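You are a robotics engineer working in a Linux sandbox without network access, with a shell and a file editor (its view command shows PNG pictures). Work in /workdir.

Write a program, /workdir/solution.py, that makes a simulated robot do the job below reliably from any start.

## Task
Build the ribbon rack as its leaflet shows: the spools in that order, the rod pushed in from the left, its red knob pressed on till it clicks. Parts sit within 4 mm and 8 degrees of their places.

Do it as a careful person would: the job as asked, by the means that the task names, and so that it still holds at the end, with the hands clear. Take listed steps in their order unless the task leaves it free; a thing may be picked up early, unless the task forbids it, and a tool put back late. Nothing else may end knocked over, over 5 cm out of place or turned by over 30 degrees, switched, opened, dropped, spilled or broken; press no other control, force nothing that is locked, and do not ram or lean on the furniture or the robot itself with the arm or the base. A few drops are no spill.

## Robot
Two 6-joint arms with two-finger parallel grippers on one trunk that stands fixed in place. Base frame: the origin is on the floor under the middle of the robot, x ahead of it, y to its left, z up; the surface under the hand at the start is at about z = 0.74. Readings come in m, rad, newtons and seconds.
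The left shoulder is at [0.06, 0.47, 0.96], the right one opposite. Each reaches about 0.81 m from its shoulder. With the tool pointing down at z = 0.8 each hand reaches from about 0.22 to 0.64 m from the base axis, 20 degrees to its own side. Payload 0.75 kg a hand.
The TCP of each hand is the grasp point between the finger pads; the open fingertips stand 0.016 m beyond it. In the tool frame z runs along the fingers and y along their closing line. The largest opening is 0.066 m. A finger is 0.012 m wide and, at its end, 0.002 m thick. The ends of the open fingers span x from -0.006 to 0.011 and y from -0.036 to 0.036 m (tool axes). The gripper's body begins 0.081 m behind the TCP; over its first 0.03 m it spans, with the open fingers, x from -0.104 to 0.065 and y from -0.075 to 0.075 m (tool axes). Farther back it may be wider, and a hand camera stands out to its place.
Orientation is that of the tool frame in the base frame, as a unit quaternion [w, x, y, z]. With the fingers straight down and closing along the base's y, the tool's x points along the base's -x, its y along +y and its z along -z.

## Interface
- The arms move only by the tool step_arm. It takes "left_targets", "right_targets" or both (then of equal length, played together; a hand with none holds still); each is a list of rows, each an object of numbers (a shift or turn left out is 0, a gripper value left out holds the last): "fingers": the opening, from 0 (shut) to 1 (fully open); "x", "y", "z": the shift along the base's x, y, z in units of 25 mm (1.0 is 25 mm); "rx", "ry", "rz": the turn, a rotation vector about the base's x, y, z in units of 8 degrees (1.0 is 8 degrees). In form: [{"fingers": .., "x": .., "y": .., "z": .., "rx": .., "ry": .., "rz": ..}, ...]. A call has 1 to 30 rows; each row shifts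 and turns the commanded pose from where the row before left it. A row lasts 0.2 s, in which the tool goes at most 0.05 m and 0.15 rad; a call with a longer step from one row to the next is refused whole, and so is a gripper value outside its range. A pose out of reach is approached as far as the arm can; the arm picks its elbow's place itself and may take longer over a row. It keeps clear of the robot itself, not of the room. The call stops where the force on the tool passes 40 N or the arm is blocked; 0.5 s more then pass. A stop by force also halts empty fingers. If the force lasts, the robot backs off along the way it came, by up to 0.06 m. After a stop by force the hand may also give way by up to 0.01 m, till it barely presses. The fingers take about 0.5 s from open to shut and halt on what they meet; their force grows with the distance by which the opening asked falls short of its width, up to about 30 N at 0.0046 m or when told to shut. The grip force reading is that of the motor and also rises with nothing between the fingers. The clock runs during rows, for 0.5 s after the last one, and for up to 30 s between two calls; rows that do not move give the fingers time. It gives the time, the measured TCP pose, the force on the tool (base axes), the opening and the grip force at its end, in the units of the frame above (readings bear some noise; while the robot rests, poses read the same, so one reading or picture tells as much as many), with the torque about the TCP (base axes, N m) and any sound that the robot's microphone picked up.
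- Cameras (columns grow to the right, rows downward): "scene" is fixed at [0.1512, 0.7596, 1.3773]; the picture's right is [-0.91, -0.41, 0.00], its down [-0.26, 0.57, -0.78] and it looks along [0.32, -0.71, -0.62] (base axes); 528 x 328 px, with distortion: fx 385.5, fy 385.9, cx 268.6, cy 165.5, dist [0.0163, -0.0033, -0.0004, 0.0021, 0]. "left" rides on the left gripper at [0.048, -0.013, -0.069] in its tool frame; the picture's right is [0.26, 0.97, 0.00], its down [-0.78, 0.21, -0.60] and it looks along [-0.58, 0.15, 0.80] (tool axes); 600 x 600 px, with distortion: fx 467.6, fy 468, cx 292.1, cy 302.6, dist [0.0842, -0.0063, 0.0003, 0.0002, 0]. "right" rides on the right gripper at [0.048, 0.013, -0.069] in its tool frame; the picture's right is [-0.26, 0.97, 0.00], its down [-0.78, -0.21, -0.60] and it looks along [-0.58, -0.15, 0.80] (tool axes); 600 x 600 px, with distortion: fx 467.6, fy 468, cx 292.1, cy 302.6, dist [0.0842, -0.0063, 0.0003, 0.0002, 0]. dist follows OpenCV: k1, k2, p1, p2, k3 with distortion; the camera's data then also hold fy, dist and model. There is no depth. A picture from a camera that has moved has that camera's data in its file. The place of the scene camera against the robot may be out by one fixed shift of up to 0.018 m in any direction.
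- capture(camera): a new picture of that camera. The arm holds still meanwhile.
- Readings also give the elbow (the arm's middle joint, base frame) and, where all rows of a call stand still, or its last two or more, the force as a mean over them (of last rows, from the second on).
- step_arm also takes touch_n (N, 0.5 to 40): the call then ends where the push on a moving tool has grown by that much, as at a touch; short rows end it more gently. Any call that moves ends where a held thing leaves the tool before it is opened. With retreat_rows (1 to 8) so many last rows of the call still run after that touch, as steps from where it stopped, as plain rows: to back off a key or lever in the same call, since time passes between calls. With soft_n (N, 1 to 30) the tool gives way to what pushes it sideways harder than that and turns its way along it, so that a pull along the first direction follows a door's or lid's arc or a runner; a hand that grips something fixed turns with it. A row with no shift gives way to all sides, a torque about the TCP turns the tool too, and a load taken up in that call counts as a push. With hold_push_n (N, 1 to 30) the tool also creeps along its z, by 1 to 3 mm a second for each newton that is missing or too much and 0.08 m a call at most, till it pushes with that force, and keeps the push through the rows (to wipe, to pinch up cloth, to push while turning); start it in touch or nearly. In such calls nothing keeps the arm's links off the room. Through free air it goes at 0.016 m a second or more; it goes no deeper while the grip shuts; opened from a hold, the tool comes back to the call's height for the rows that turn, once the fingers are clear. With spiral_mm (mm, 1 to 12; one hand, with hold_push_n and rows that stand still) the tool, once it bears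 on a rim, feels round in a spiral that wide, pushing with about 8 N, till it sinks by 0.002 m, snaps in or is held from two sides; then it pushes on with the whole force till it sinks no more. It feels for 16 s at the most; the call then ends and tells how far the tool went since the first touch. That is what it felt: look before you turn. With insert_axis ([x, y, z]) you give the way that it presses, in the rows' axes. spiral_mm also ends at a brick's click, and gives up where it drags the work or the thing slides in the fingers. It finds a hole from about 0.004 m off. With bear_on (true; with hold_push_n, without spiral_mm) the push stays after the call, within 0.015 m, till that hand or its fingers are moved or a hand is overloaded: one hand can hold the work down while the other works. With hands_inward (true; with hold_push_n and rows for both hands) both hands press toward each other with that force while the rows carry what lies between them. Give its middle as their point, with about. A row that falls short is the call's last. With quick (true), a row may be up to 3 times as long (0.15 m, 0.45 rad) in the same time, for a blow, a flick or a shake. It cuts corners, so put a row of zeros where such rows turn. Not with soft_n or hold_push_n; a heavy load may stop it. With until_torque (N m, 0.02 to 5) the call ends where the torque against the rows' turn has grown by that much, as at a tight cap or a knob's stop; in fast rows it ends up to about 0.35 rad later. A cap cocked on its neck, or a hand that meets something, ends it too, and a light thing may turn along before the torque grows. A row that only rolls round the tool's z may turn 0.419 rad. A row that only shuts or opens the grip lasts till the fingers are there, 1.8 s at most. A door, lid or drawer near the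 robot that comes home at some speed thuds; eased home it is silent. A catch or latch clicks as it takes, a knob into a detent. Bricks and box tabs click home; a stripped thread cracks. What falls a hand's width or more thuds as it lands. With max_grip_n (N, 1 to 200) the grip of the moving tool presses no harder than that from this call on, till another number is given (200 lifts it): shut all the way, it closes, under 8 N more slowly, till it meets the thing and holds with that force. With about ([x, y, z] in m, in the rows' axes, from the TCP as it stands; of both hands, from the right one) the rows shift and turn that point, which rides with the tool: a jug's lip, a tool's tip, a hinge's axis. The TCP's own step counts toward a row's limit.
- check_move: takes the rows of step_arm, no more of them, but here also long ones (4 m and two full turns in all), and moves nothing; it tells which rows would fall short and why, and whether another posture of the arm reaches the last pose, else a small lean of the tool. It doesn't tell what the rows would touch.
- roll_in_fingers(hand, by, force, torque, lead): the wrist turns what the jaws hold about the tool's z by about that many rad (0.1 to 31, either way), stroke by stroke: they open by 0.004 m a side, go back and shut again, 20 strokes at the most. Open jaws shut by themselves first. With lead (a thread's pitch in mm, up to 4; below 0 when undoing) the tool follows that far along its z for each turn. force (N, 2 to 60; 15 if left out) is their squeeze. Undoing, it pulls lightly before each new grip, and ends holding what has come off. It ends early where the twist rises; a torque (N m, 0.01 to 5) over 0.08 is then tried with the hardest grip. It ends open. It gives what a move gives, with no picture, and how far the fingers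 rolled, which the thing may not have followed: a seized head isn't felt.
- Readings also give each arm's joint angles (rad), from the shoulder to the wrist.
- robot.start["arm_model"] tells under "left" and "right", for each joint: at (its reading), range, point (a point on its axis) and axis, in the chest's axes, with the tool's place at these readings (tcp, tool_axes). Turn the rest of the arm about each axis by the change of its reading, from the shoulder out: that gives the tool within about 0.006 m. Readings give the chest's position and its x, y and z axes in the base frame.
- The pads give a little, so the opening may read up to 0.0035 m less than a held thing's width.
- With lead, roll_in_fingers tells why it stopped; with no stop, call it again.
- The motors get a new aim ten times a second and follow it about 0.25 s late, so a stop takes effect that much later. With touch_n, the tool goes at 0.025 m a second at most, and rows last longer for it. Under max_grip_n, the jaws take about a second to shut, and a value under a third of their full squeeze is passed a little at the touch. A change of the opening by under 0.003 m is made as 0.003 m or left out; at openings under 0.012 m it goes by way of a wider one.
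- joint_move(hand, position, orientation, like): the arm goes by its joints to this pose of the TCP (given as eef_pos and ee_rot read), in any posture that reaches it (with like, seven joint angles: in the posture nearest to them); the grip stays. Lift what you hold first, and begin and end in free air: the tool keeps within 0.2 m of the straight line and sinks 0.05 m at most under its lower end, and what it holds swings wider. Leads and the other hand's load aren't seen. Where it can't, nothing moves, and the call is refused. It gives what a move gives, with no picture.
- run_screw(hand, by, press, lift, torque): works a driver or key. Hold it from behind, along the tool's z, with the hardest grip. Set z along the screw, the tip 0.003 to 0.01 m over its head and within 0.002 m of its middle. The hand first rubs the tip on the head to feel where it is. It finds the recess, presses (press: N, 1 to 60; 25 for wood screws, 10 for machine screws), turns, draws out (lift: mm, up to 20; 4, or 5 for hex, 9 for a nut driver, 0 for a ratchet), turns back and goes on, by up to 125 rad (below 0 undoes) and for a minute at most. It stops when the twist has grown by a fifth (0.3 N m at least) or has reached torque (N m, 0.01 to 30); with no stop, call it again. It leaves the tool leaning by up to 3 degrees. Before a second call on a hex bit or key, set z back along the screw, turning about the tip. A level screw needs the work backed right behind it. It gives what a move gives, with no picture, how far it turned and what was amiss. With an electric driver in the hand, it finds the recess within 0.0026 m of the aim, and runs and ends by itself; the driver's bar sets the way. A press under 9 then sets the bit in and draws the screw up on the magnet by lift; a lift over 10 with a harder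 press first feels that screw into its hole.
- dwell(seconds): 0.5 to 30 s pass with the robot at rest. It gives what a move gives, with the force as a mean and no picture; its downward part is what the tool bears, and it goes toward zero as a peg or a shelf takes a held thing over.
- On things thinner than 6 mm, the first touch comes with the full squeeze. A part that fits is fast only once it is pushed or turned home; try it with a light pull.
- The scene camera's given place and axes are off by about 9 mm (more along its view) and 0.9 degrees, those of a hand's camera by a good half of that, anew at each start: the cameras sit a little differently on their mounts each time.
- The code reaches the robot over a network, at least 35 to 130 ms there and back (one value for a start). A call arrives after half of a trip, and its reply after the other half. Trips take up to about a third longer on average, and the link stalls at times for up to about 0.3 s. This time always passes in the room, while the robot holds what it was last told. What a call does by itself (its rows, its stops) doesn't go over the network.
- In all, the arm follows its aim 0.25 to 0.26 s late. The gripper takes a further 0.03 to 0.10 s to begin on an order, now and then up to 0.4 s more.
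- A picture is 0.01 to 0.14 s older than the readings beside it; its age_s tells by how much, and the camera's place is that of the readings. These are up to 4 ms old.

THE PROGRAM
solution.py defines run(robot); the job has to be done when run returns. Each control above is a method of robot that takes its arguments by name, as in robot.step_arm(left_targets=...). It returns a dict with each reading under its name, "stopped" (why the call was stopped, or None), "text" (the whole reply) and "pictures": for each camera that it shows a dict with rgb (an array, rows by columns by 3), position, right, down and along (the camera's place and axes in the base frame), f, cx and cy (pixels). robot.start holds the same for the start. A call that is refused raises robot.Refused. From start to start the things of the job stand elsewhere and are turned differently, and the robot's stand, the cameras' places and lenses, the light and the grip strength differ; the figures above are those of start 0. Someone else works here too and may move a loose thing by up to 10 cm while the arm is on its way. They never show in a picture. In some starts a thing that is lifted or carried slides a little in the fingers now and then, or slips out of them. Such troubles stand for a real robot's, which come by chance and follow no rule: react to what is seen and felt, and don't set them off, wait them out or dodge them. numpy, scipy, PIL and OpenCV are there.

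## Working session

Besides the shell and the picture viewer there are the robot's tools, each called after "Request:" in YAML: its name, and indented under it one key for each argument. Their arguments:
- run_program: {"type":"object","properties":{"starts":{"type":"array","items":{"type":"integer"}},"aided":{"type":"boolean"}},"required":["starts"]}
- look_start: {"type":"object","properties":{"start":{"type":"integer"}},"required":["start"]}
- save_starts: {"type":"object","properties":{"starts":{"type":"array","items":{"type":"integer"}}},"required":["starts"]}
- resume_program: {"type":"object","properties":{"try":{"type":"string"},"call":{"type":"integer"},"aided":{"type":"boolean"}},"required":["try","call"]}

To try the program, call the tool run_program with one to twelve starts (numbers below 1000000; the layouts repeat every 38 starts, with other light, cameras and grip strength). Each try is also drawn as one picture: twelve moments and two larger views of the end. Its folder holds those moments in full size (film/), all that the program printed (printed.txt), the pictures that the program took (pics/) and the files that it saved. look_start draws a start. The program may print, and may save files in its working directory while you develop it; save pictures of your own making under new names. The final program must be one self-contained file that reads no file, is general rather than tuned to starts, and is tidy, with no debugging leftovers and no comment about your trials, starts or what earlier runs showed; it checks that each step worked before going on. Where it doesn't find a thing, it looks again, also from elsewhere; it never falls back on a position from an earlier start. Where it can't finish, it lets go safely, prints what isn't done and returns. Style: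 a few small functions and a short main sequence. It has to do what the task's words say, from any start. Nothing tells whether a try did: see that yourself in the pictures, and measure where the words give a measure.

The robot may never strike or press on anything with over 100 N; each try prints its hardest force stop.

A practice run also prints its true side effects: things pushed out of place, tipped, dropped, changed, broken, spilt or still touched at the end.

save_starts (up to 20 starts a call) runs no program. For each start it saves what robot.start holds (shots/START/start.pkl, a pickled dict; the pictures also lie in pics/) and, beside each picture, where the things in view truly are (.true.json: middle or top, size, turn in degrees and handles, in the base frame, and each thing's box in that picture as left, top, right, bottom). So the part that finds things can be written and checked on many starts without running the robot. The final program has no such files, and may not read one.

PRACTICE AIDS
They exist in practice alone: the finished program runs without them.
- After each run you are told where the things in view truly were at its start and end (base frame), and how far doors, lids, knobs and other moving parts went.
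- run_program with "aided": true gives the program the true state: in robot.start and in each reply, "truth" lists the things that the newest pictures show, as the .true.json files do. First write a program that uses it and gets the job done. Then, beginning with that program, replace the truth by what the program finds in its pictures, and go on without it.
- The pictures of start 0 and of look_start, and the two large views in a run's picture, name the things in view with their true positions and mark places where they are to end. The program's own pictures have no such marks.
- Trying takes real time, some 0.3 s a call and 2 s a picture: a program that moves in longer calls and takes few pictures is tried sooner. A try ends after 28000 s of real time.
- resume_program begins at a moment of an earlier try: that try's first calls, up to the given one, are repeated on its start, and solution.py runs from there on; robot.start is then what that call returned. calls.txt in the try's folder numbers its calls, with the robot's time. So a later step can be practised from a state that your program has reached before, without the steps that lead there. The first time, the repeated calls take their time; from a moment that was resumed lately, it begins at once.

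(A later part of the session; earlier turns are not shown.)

Request:
run_program:
  starts: [3082,3083,3084,3085,3086,3087,3088,3089,3090,3091,3092,3093]
  aided: false

```text
start 3082: the program ran to its end; ended at 864 s after 603 calls; force stops 0; side effects: none; picture: runs/042_start3082/film.png
truly, at the start (base frame, m): end plate middle [0.36, -0.213, 0.779], turned -92.0 degrees; end plate middle [0.358, -0.261, 0.779], turned -92.0 degrees; measuring bar middle [0.313, -0.019, 0.749], turned -114.0 degrees; ribbon spool middle [0.493, -0.257, 0.771], turned -170.0 degrees; ribbon spool middle [0.48, -0.186, 0.771], turned -170.0 degrees; ribbon spool middle [0.499, -0.292, 0.771], turned -170.0 degrees; ribbon spool middle [0.487, -0.221, 0.771], turned -170.0 degrees; ribbon rod middle [0.281, 0.213, 0.748], turned 76.0 degrees; rod knob middle [0.401, 0.202, 0.751], turned 170.0 degrees; slotted holder middle [0.378, -0.237, 0.75], turned -92.0 degrees; card reel holder middle [0.49, -0.239, 0.751], turned -80.0 degrees; ribbon rack base middle [0.443, -0.005, 0.762], turned -90.0 degrees; spool pin middle [0.335, 0.39, 0.781], turned 0.0 degrees; spool pin middle [0.335, 0.43, 0.781], turned 0.0 degrees
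truly, at the end (base frame, m): end plate middle [0.438, 0.08, 0.779], turned -91.0 degrees; end plate middle [0.437, -0.09, 0.779], turned -91.0 degrees; measuring bar middle [0.404, -0.005, 0.776], turned -90.0 degrees; ribbon spool middle [0.456, 0.049, 0.791], turned -1.0 degrees; ribbon spool middle [0.456, 0.013, 0.791], turned -1.0 degrees; ribbon spool middle [0.455, -0.022, 0.791], turned -1.0 degrees; ribbon spool middle [0.455, -0.059, 0.791], turned -1.0 degrees; ribbon rod middle [0.456, -0.002, 0.791], turned 179.0 degrees; rod knob middle [0.455, -0.107, 0.791], turned 0.0 degrees; slotted holder middle [0.376, -0.24, 0.75], turned -92.0 degrees; spool pin middle [0.335, 0.39, 0.781], turned 0.0 degrees; card reel holder middle [0.489, -0.24, 0.751], turned -80.0 degrees; spool pin middle [0.335, 0.43, 0.781], turned 0.0 degrees; cone holder middle [0.445, 0.385, 0.76], turned 0.0 degrees; pin holder middle [0.335, 0.43, 0.751], turned -90.0 degrees; ribbon rack base middle [0.444, -0.005, 0.762], turned -91.0 degrees
The rack is built.

start 3083: the program ran to its end; ended at 1076 s after 686 calls; force stops 0; side effects: none; picture: runs/042_start3083/film.png
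truly, at the start (base frame, m): end plate middle [0.256, -0.166, 0.779], turned -91.0 degrees; end plate middle [0.255, -0.214, 0.779], turned -91.0 degrees; measuring bar middle [0.286, 0.012, 0.749], turned 49.0 degrees; ribbon spool middle [0.464, -0.188, 0.771], turned -155.0 degrees; ribbon spool middle [0.434, -0.122, 0.771], turned -155.0 degrees; ribbon spool middle [0.479, -0.22, 0.771], turned -155.0 degrees; ribbon spool middle [0.449, -0.155, 0.771], turned -155.0 degrees; ribbon rod middle [0.264, 0.262, 0.748], turned 101.0 degrees; rod knob middle [0.298, 0.126, 0.751], turned 169.0 degrees; card reel holder middle [0.456, -0.171, 0.751], turned -65.0 degrees; ribbon rack base middle [0.443, 0.045, 0.762], turned -90.0 degrees; slotted holder middle [0.274, -0.19, 0.75], turned -91.0 degrees; ribbon rack leaflet middle [0.655, 0.101, 0.873], turned -90.0 degrees; spool pin middle [0.335, 0.44, 0.781], turned 0.0 degrees
truly, at the end (base frame, m): end plate middle [0.437, -0.04, 0.779], turned -90.0 degrees; end plate middle [0.437, 0.13, 0.779], turned -90.0 degrees; measuring bar middle [0.403, 0.045, 0.776], turned 90.0 degrees; ribbon spool middle [0.456, 0.098, 0.791], turned -180.0 degrees; ribbon spool middle [0.455, 0.062, 0.791], turned -180.0 degrees; ribbon spool middle [0.456, 0.027, 0.791], turned 0.0 degrees; ribbon spool middle [0.456, -0.009, 0.791], turned 0.0 degrees; ribbon rod middle [0.456, 0.048, 0.791], turned -180.0 degrees; slotted holder middle [0.273, -0.192, 0.75], turned -91.0 degrees; card reel holder middle [0.455, -0.174, 0.751], turned -66.0 degrees; ribbon rack base middle [0.443, 0.045, 0.762], turned -90.0 degrees; spool pin middle [0.335, 0.44, 0.781], turned 0.0 degrees; spool pin middle [0.335, 0.48, 0.781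], turned 0.0 degrees; cone holder middle [0.445, 0.435, 0.76], turned 0.0 degrees; pin holder middle [0.335, 0.48, 0.751], turned -90.0 degrees; ribbon rack leaflet middle [0.655, 0.101, 0.873], turned -90.0 degrees
The rack is built.

start 3084: the program ran to its end; ended at 904 s after 577 calls; force stops 0; side effects: none; picture: runs/042_start3084/film.png
truly, at the start (base frame, m): end plate middle [0.295, -0.3, 0.779], turned -98.0 degrees; end plate middle [0.288, -0.348, 0.779], turned -98.0 degrees; measuring bar middle [0.301, -0.117, 0.749], turned -71.0 degrees; ribbon spool middle [0.449, -0.288, 0.771], turned -166.0 degrees; ribbon spool middle [0.431, -0.218, 0.771], turned -166.0 degrees; ribbon spool middle [0.457, -0.323, 0.771], turned -166.0 degrees; ribbon spool middle [0.44, -0.253, 0.771], turned -166.0 degrees; ribbon rod middle [0.273, 0.161, 0.748], turned 99.0 degrees; rod knob middle [0.34, 0.07, 0.751], turned 123.0 degrees; ribbon rack base middle [0.443, -0.055, 0.762], turned -90.0 degrees; slotted holder middle [0.31, -0.327, 0.75], turned -98.0 degrees; card reel holder middle [0.444, -0.271, 0.751], turned -76.0 degrees; ribbon rack leaflet middle [0.669, -0.092, 0.873], turned -88.0 degrees; spool pin middle [0.335, 0.34, 0.781], turned 0.0 degrees; cone holder middle [0.445, 0.335, 0.76], turned 0.0 degrees; spool pin middle [0.335, 0.38, 0.781], turned 0.0 degrees
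truly, at the end (base frame, m): end plate middle [0.439, 0.03, 0.779], turned -91.0 degrees; end plate middle [0.437, -0.14, 0.779], turned -91.0 degrees; measuring bar middle [0.404, -0.055, 0.776], turned -91.0 degrees; ribbon spool middle [0.457, -0.001, 0.791], turned -1.0 degrees; ribbon spool middle [0.456, -0.038, 0.791], turned -1.0 degrees; ribbon spool middle [0.456, -0.072, 0.791], turned 179.0 degrees; ribbon spool middle [0.456, -0.109, 0.791], turned -1.0 degrees; ribbon rod middle [0.456, -0.052, 0.791], turned -1.0 degrees; rod knob middle [0.455, -0.157, 0.791], turned 0.0 degrees; spool pin middle [0.335, 0.34, 0.781], turned 0.0 degrees; spool pin middle [0.335, 0.38, 0.781], turned 0.0 degrees; slotted holder middle [0.309, -0.33, 0.75], turned -98.0 degrees; card reel holder middle [0.445, -0.272, 0.751], turned -76.0 degrees; pin holder middle [0.335, 0.38, 0.751], turned -90.0 degrees; cone holder middle [0.445, 0.335, 0.76], turned 0.0 degrees; spool pin middle [0.335, 0.42, 0.781], turned 0.0 degrees
The rack is built.

start 3085: the program ran to its end; ended at 901 s after 612 calls; force stops 0; side effects: none; picture: runs/042_start3085/film.png
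truly, at the start (base frame, m): end plate middle [0.329, -0.205, 0.779], turned -86.0 degrees; end plate middle [0.332, -0.253, 0.779], turned -86.0 degrees; measuring bar middle [0.616, -0.161, 0.749], turned -99.0 degrees; ribbon spool middle [0.488, -0.293, 0.771], turned 155.0 degrees; ribbon spool middle [0.518, -0.227, 0.771], turned 155.0 degrees; ribbon spool middle [0.472, -0.325, 0.771], turned 155.0 degrees; ribbon spool middle [0.503, -0.26, 0.771], turned 155.0 degrees; ribbon rod middle [0.417, 0.208, 0.748], turned 127.0 degrees; rod knob middle [0.324, 0.002, 0.751], turned 171.0 degrees; ribbon rack base middle [0.493, -0.055, 0.762], turned -90.0 degrees; slotted holder middle [0.349, -0.228, 0.75], turned -86.0 degrees; card reel holder middle [0.495, -0.276, 0.751], turned -115.0 degrees; spool pin middle [0.385, 0.34, 0.781], turned 0.0 degrees; cone holder middle [0.495, 0.335, 0.76], turned 0.0 degrees; pin holder middle [0.385, 0.38, 0.751], turned -90.0 degrees; ribbon rack leaflet middle [0.77, -0.085, 0.873], turned -86.0 degrees
truly, at the end (base frame, m): end plate middle [0.486, 0.031, 0.779], turned -89.0 degrees; end plate middle [0.489, -0.139, 0.779], turned -89.0 degrees; measuring bar middle [0.454, -0.055, 0.776], turned -89.0 degrees; ribbon spool middle [0.505, 0.001, 0.791], turned 1.0 degrees; ribbon spool middle [0.506, -0.035, 0.791], turned 1.0 degrees; ribbon spool middle [0.506, -0.072, 0.791], turned 1.0 degrees; ribbon spool middle [0.507, -0.107, 0.791], turned 1.0 degrees; ribbon rod middle [0.506, -0.05, 0.791], turned 1.0 degrees; rod knob middle [0.508, -0.155, 0.791], turned 1.0 degrees; slotted holder middle [0.347, -0.23, 0.75], turned -86.0 degrees; card reel holder middle [0.494, -0.277, 0.751], turned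 -116.0 degrees; cone holder middle [0.495, 0.335, 0.76], turned 0.0 degrees; ribbon rack base middle [0.494, -0.054, 0.762], turned -89.0 degrees; cone holder middle [0.49, 0.415, 0.76], turned 0.0 degrees; square post middle [0.299, 0.475, 0.746], turned 89.0 degrees; cone holder middle [0.57, 0.385, 0.76], turned 0.0 degrees
The rack is built.

start 3086: the program ran to its end; ended at 950 s after 613 calls; force stops 0; side effects: none; picture: runs/042_start3086/film.png
truly, at the start (base frame, m): end plate middle [0.296, -0.297, 0.779], turned -83.0 degrees; end plate middle [0.302, -0.345, 0.779], turned -83.0 degrees; measuring bar middle [0.267, -0.145, 0.749], turned -68.0 degrees; ribbon spool middle [0.457, -0.272, 0.771], turned -172.0 degrees; ribbon spool middle [0.447, -0.2, 0.771], turned -172.0 degrees; ribbon spool middle [0.463, -0.307, 0.771], turned -172.0 degrees; ribbon spool middle [0.452, -0.236, 0.771], turned -172.0 degrees; ribbon rod middle [0.222, 0.138, 0.748], turned 102.0 degrees; rod knob middle [0.412, 0.145, 0.751], turned 125.0 degrees; ribbon rack base middle [0.393, -0.055, 0.762], turned -90.0 degrees; slotted holder middle [0.317, -0.319, 0.75], turned -83.0 degrees; card reel holder middle [0.455, -0.254, 0.751], turned -82.0 degrees; ribbon rack leaflet middle [0.679, -0.031, 0.873], turned -86.0 degrees; spool pin middle [0.285, 0.34, 0.781], turned 0.0 degrees; cone holder middle [0.395, 0.335, 0.76], turned 0.0 degrees; spool pin middle [0.285, 0.38, 0.781], turned 0.0 degrees
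truly, at the end (base frame, m): end plate middle [0.388, 0.03, 0.779], turned -90.0 degrees; end plate middle [0.387, -0.14, 0.779], turned -90.0 degrees; measuring bar middle [0.354, -0.055, 0.776], turned -90.0 degrees; ribbon spool middle [0.407, -0.001, 0.791], turned 0.0 degrees; ribbon spool middle [0.406, -0.036, 0.791], turned 0.0 degrees; ribbon spool middle [0.406, -0.074, 0.791], turned 180.0 degrees; ribbon spool middle [0.406, -0.108, 0.791], turned 0.0 degrees; ribbon rod middle [0.406, -0.052, 0.791], turned 0.0 degrees; rod knob middle [0.406, -0.157, 0.791], turned 0.0 degrees; spool pin middle [0.285, 0.34, 0.781], turned 0.0 degrees; slotted holder middle [0.315, -0.321, 0.75], turned -83.0 degrees; spool pin middle [0.285, 0.38, 0.781], turned 0.0 degrees; cone holder middle [0.395, 0.335, 0.76], turned 0.0 degrees; card reel holder middle [0.455, -0.257, 0.751], turned -82.0 degrees; ribbon rack base middle [0.394, -0.055, 0.762], turned -90.0 degrees; pin holder middle [0.285, 0.38, 0.751], turned -90.0 degrees
The rack is built.

start 3087: the program ran to its end; ended at 1051 s after 671 calls; force stops 0; side effects: none; picture: runs/042_start3087/film.png
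truly, at the start (base frame, m): end plate middle [0.411, -0.074, 0.779], turned -126.0 degrees; end plate middle [0.382, -0.113, 0.779], turned -126.0 degrees; measuring bar middle [0.297, 0.188, 0.749], turned -86.0 degrees; ribbon spool middle [0.542, -0.122, 0.771], turned 167.0 degrees; ribbon spool middle [0.558, -0.051, 0.771], turned 167.0 degrees; ribbon spool middle [0.534, -0.157, 0.771], turned 167.0 degrees; ribbon spool middle [0.55, -0.087, 0.771], turned 167.0 degrees; ribbon rod middle [0.348, 0.326, 0.748], turned 90.0 degrees; rod knob middle [0.383, 0.156, 0.751], turned 152.0 degrees; slotted holder middle [0.411, -0.104, 0.75], turned -126.0 degrees; ribbon rack base middle [0.493, 0.145, 0.762], turned -90.0 degrees; card reel holder middle [0.546, -0.104, 0.751], turned -103.0 degrees; ribbon rack leaflet middle [0.75, 0.236, 0.873], turned -102.0 degrees
truly, at the end (base frame, m): end plate middle [0.487, 0.059, 0.779], turned -90.0 degrees; end plate middle [0.488, 0.229, 0.779], turned -90.0 degrees; measuring bar middle [0.454, 0.144, 0.776], turned 90.0 degrees; ribbon spool middle [0.506, 0.197, 0.791], turned 0.0 degrees; ribbon spool middle [0.506, 0.162, 0.791], turned 180.0 degrees; ribbon spool middle [0.506, 0.126, 0.791], turned 180.0 degrees; ribbon spool middle [0.506, 0.089, 0.791], turned 0.0 degrees; ribbon rod middle [0.506, 0.147, 0.791], turned 180.0 degrees; rod knob middle [0.506, 0.042, 0.791], turned 180.0 degrees; slotted holder middle [0.412, -0.102, 0.75], turned -126.0 degrees; ribbon rack base middle [0.494, 0.144, 0.762], turned -90.0 degrees; card reel holder middle [0.547, -0.102, 0.751], turned -103.0 degrees; cone holder middle [0.495, 0.535, 0.76], turned 0.0 degrees
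Trouble: the measuring bar is not where it was expected
The rack is built.

start 3088: the program ran to its end; ended at 1033 s after 705 calls; force stops 0; side effects: none; picture: runs/042_start3088/film.png
truly, at the start (base frame, m): end plate middle [0.339, -0.234, 0.779], turned -112.0 degrees; end plate middle [0.321, -0.279, 0.779], turned -112.0 degrees; measuring bar middle [0.399, -0.029, 0.749], turned -84.0 degrees; ribbon spool middle [0.501, -0.252, 0.771], turned 150.0 degrees; ribbon spool middle [0.537, -0.19, 0.771], turned 150.0 degrees; ribbon spool middle [0.483, -0.283, 0.771], turned 150.0 degrees; ribbon spool middle [0.519, -0.221, 0.771], turned 150.0 degrees; ribbon rod middle [0.307, 0.153, 0.748], turned 107.0 degrees; rod knob middle [0.427, 0.137, 0.751], turned 138.0 degrees; slotted holder middle [0.347, -0.263, 0.75], turned -112.0 degrees; card reel holder middle [0.51, -0.236, 0.751], turned -120.0 degrees; ribbon rack base middle [0.493, -0.005, 0.762], turned -90.0 degrees
truly, at the end (base frame, m): end plate middle [0.486, -0.088, 0.779], turned -91.0 degrees; end plate middle [0.488, 0.081, 0.779], turned -91.0 degrees; measuring bar middle [0.454, -0.003, 0.776], turned -91.0 degrees; ribbon spool middle [0.507, 0.05, 0.791], turned -1.0 degrees; ribbon spool middle [0.506, 0.014, 0.791], turned -1.0 degrees; ribbon spool middle [0.506, -0.022, 0.791], turned -1.0 degrees; ribbon spool middle [0.505, -0.058, 0.791], turned -1.0 degrees; ribbon rod middle [0.506, -0.001, 0.791], turned 179.0 degrees; rod knob middle [0.505, -0.106, 0.791], turned 0.0 degrees; slotted holder middle [0.347, -0.266, 0.75], turned -111.0 degrees; spool pin middle [0.385, 0.39, 0.781], turned 0.0 degrees; card reel holder middle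 [0.506, -0.241, 0.751], turned -121.0 degrees; pin holder middle [0.385, 0.43, 0.751], turned -90.0 degrees; cone holder middle [0.495, 0.385, 0.76], turned 0.0 degrees; ribbon rack base middle [0.494, -0.004, 0.762], turned -91.0 degrees; cone holder middle [0.57, 0.435, 0.76], turned 0.0 degrees
The rack is built.

start 3089: the program ran to its end; ended at 1042 s after 695 calls; force stops 0; side effects: none; picture: runs/042_start3089/film.png
truly, at the start (base frame, m): end plate middle [0.389, -0.128, 0.779], turned -107.0 degrees; end plate middle [0.374, -0.174, 0.779], turned -107.0 degrees; measuring bar middle [0.306, 0.062, 0.749], turned -77.0 degrees; ribbon spool middle [0.533, -0.142, 0.771], turned -179.0 degrees; ribbon spool middle [0.532, -0.07, 0.771], turned -179.0 degrees; ribbon spool middle [0.534, -0.178, 0.771], turned -179.0 degrees; ribbon spool middle [0.533, -0.106, 0.771], turned -179.0 degrees; ribbon rod middle [0.288, 0.286, 0.748], turned 90.0 degrees; rod knob middle [0.422, 0.257, 0.751], turned 122.0 degrees; ribbon rack base middle [0.443, 0.095, 0.762], turned -90.0 degrees; slotted holder middle [0.399, -0.157, 0.75], turned -107.0 degrees; card reel holder middle [0.533, -0.124, 0.751], turned -89.0 degrees; spool pin middle [0.335, 0.49, 0.781], turned 0.0 degrees; ribbon rack leaflet middle [0.719, -0.005, 0.873], turned -80.0 degrees
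truly, at the end (base frame, m): end plate middle [0.438, 0.179, 0.779], turned -90.0 degrees; end plate middle [0.437, 0.01, 0.779], turned -90.0 degrees; measuring bar middle [0.404, 0.094, 0.776], turned -90.0 degrees; ribbon spool middle [0.456, 0.148, 0.791], turned 180.0 degrees; ribbon spool middle [0.456, 0.112, 0.791], turned 180.0 degrees; ribbon spool middle [0.456, 0.076, 0.791], turned 0.0 degrees; ribbon spool middle [0.455, 0.04, 0.791], turned 0.0 degrees; ribbon rod middle [0.456, 0.097, 0.791], turned 0.0 degrees; rod knob middle [0.455, -0.008, 0.791], turned 0.0 degrees; slotted holder middle [0.398, -0.161, 0.75], turned -107.0 degrees; ribbon rack base middle [0.444, 0.095, 0.762], turned -90.0 degrees; card reel holder middle [0.533, -0.124, 0.751], turned -89.0 degrees; cone holder middle [0.445, 0.485, 0.76], turned 0.0 degrees
The rack is built.

start 3090: the program ran to its end; ended at 1370 s after 270 calls; force stops 0; side effects: none; picture: runs/042_start3090/film.png
truly, at the start (base frame, m): end plate middle [0.309, -0.103, 0.779], turned -87.0 degrees; end plate middle [0.312, -0.151, 0.779], turned -87.0 degrees; measuring bar middle [0.299, 0.072, 0.749], turned -86.0 degrees; ribbon spool middle [0.487, -0.16, 0.771], turned 170.0 degrees; ribbon spool middle [0.499, -0.089, 0.771], turned 170.0 degrees; ribbon spool middle [0.48, -0.195, 0.771], turned 170.0 degrees; ribbon spool middle [0.493, -0.124, 0.771], turned 170.0 degrees; ribbon rod middle [0.312, 0.31, 0.748], turned 102.0 degrees; rod knob middle [0.509, 0.271, 0.751], turned 171.0 degrees; ribbon rack base middle [0.493, 0.095, 0.762], turned -90.0 degrees; slotted holder middle [0.329, -0.126, 0.75], turned -87.0 degrees; spool pin middle [0.385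, 0.49, 0.781], turned 0.0 degrees; card reel holder middle [0.49, -0.142, 0.751], turned -100.0 degrees; cone holder middle [0.495, 0.485, 0.76], turned 0.0 degrees; ribbon rack leaflet middle [0.768, 0.188, 0.873], turned -77.0 degrees; pin holder middle [0.385, 0.53, 0.751], turned -90.0 degrees
truly, at the end (base frame, m): end plate middle [0.309, -0.103, 0.779], turned -87.0 degrees; end plate middle [0.312, -0.151, 0.779], turned -87.0 degrees; measuring bar middle [0.299, 0.072, 0.749], turned -86.0 degrees; ribbon spool middle [0.487, -0.16, 0.771], turned 170.0 degrees; ribbon spool middle [0.499, -0.089, 0.771], turned 170.0 degrees; ribbon spool middle [0.48, -0.195, 0.771], turned 170.0 degrees; ribbon spool middle [0.493, -0.124, 0.771], turned 170.0 degrees; ribbon rod middle [0.312, 0.31, 0.748], turned 102.0 degrees; slotted holder middle [0.329, -0.126, 0.75], turned -87.0 degrees; card reel holder middle [0.49, -0.142, 0.751], turned -100.0 degrees; ribbon rack base middle [0.493, 0.095, 0.762], turned -90.0 degrees; spool pin middle [0.385, 0.49, 0.781], turned 0.0 degrees; spool pin middle [0.385, 0.53, 0.781], turned 0.0 degrees; pin holder middle [0.385, 0.53, 0.751], turned -90.0 degrees; spool pin middle [0.385, 0.57, 0.781], turned 0.0 degrees
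Trouble: the left end plate was not found
Trouble: the left end plate was not found
Trouble: the left end plate was not found
Trouble: the left end plate was not found
Trouble: the left end plate was not found
Trouble: the left end plate was not found
Not seen in place: left end plate, right end plate, measuring bar, pink spool, yellow spool, teal spool, purple spool, rod, knob

start 3091: the program ran to its end; ended at 903 s after 593 calls; force stops 0; side effects: none; picture: runs/042_start3091/film.png
truly, at the start (base frame, m): end plate middle [0.255, -0.267, 0.779], turned -99.0 degrees; end plate middle [0.247, -0.314, 0.779], turned -99.0 degrees; measuring bar middle [0.369, -0.381, 0.749], turned 178.0 degrees; ribbon spool middle [0.519, -0.293, 0.771], turned 164.0 degrees; ribbon spool middle [0.539, -0.224, 0.771], turned 164.0 degrees; ribbon spool middle [0.509, -0.328, 0.771], turned 164.0 degrees; ribbon spool middle [0.529, -0.259, 0.771], turned 164.0 degrees; ribbon rod middle [0.265, 0.035, 0.748], turned 112.0 degrees; rod knob middle [0.361, 0.085, 0.751], turned 128.0 degrees; ribbon rack base middle [0.443, -0.055, 0.762], turned -90.0 degrees; slotted holder middle [0.269, -0.293, 0.75], turned -99.0 degrees; card reel holder middle [0.524, -0.276, 0.751], turned -106.0 degrees
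truly, at the end (base frame, m): end plate middle [0.437, -0.14, 0.779], turned -90.0 degrees; end plate middle [0.438, 0.03, 0.779], turned -90.0 degrees; measuring bar middle [0.404, -0.055, 0.776], turned -90.0 degrees; ribbon spool middle [0.457, 0.0, 0.791], turned 0.0 degrees; ribbon spool middle [0.456, -0.036, 0.791], turned 0.0 degrees; ribbon spool middle [0.456, -0.072, 0.791], turned 180.0 degrees; ribbon spool middle [0.456, -0.109, 0.791], turned 0.0 degrees; ribbon rod middle [0.456, -0.052, 0.791], turned 180.0 degrees; rod knob middle [0.455, -0.157, 0.791], turned 1.0 degrees; slotted holder middle [0.268, -0.296, 0.75], turned -99.0 degrees; ribbon rack base middle [0.444, -0.055, 0.762], turned -90.0 degrees; card reel holder middle [0.52, -0.281, 0.751], turned -106.0 degrees; ribbon rack leaflet middle [0.72, -0.134, 0.873], turned -94.0 degrees
The rack is built.

start 3092: the program ran to its end; ended at 865 s after 576 calls; force stops 0; side effects: none; picture: runs/042_start3092/film.png
truly, at the start (base frame, m): end plate middle [0.379, -0.249, 0.779], turned -81.0 degrees; end plate middle [0.387, -0.296, 0.779], turned -81.0 degrees; measuring bar middle [0.298, -0.07, 0.749], turned -95.0 degrees; ribbon spool middle [0.513, -0.258, 0.771], turned 168.0 degrees; ribbon spool middle [0.528, -0.188, 0.771], turned 168.0 degrees; ribbon spool middle [0.506, -0.294, 0.771], turned 168.0 degrees; ribbon spool middle [0.52, -0.223, 0.771], turned 168.0 degrees; ribbon rod middle [0.243, 0.217, 0.748], turned 84.0 degrees; rod knob middle [0.343, 0.045, 0.751], turned 177.0 degrees; ribbon rack base middle [0.443, -0.005, 0.762], turned -90.0 degrees; slotted holder middle [0.401, -0.269, 0.75], turned -81.0 degrees; ribbon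 rack leaflet middle [0.687, 0.074, 0.873], turned -99.0 degrees; card reel holder middle [0.517, -0.241, 0.751], turned -102.0 degrees; cone holder middle [0.445, 0.385, 0.76], turned 0.0 degrees; spool pin middle [0.335, 0.43, 0.781], turned 0.0 degrees
truly, at the end (base frame, m): end plate middle [0.438, -0.09, 0.779], turned -90.0 degrees; end plate middle [0.438, 0.079, 0.779], turned -90.0 degrees; measuring bar middle [0.404, -0.006, 0.776], turned -90.0 degrees; ribbon spool middle [0.456, 0.049, 0.791], turned 0.0 degrees; ribbon spool middle [0.456, 0.013, 0.791], turned 0.0 degrees; ribbon spool middle [0.456, -0.023, 0.791], turned 0.0 degrees; ribbon spool middle [0.456, -0.059, 0.791], turned 0.0 degrees; ribbon rod middle [0.456, -0.003, 0.791], turned -180.0 degrees; rod knob middle [0.456, -0.108, 0.791], turned 7.0 degrees; slotted holder middle [0.399, -0.271, 0.75], turned -81.0 degrees; card reel holder middle [0.512, -0.247, 0.751], turned -102.0 degrees; cone holder middle [0.445, 0.385, 0.76], turned 0.0 degrees; ribbon rack base middle [0.444, -0.006, 0.762], turned -90.0 degrees; cone holder middle [0.44, 0.465, 0.76], turned 0.0 degrees; cone holder middle [0.52, 0.435, 0.76], turned 0.0 degrees; square post middle [0.249, 0.525, 0.746], turned 89.0 degrees
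The rack is built.

start 3093: the program ran to its end; ended at 447 s after 159 calls; force stops 0; side effects: none; picture: runs/042_start3093/film.png
truly, at the start (base frame, m): end plate middle [0.323, -0.099, 0.779], turned -71.0 degrees; end plate middle [0.339, -0.145, 0.779], turned -71.0 degrees; measuring bar middle [0.29, 0.07, 0.749], turned -114.0 degrees; ribbon spool middle [0.489, -0.078, 0.771], turned 173.0 degrees; ribbon spool middle [0.498, -0.007, 0.771], turned 173.0 degrees; ribbon spool middle [0.485, -0.114, 0.771], turned 173.0 degrees; ribbon spool middle [0.493, -0.042, 0.771], turned 173.0 degrees; ribbon rod middle [0.276, 0.348, 0.748], turned 89.0 degrees; rod knob middle [0.441, 0.301, 0.751], turned 173.0 degrees; slotted holder middle [0.349, -0.116, 0.75], turned -71.0 degrees; card reel holder middle [0.491, -0.06, 0.751], turned -97.0 degrees; ribbon rack base middle [0.443, 0.145, 0.762], turned -90.0 degrees; ribbon rack leaflet middle [0.667, 0.048, 0.873], turned -93.0 degrees; spool pin middle [0.335, 0.54, 0.781], turned 0.0 degrees; cone holder middle [0.445, 0.535, 0.76], turned 0.0 degrees
truly, at the end (base frame, m): end plate middle [0.286, -0.055, 0.745], turned 29.0 degrees; end plate middle [0.438, 0.229, 0.779], turned -90.0 degrees; measuring bar middle [0.29, 0.07, 0.749], turned -114.0 degrees; ribbon spool middle [0.489, -0.078, 0.771], turned 173.0 degrees; ribbon spool middle [0.498, -0.007, 0.771], turned 173.0 degrees; ribbon spool middle [0.485, -0.114, 0.771], turned 173.0 degrees; ribbon spool middle [0.493, -0.042, 0.771], turned 173.0 degrees; ribbon rod middle [0.276, 0.348, 0.748], turned 89.0 degrees; rod knob middle [0.441, 0.301, 0.751], turned 173.0 degrees; slotted holder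 middle [0.345, -0.121, 0.75], turned -71.0 degrees; ribbon rack base middle [0.444, 0.145, 0.762], turned -90.0 degrees; card reel holder middle [0.491, -0.06, 0.751], turned -97.0 degrees; spool pin middle [0.335, 0.54, 0.781], turned 0.0 degrees; ribbon rack leaflet middle [0.667, 0.048, 0.873], turned -93.0 degrees; cone holder middle [0.445, 0.535, 0.76], turned 0.0 degrees; pin holder middle [0.335, 0.58, 0.751], turned -90.0 degrees
Trouble: the right arm stopped: stopped in row 7 (right hand): the held thing left the tool; the commanded pose is now the measured one
Trouble: no hand can get at the right end plate
Trouble: no hand can get at the right end plate
Trouble: no hand can get at the right end plate
Trouble: no hand can get at the right end plate
Trouble: no hand can get at the right end plate
Not seen in place: right end plate, measuring bar, pink spool, yellow spool, teal spool, purple spool, rod, knob
```

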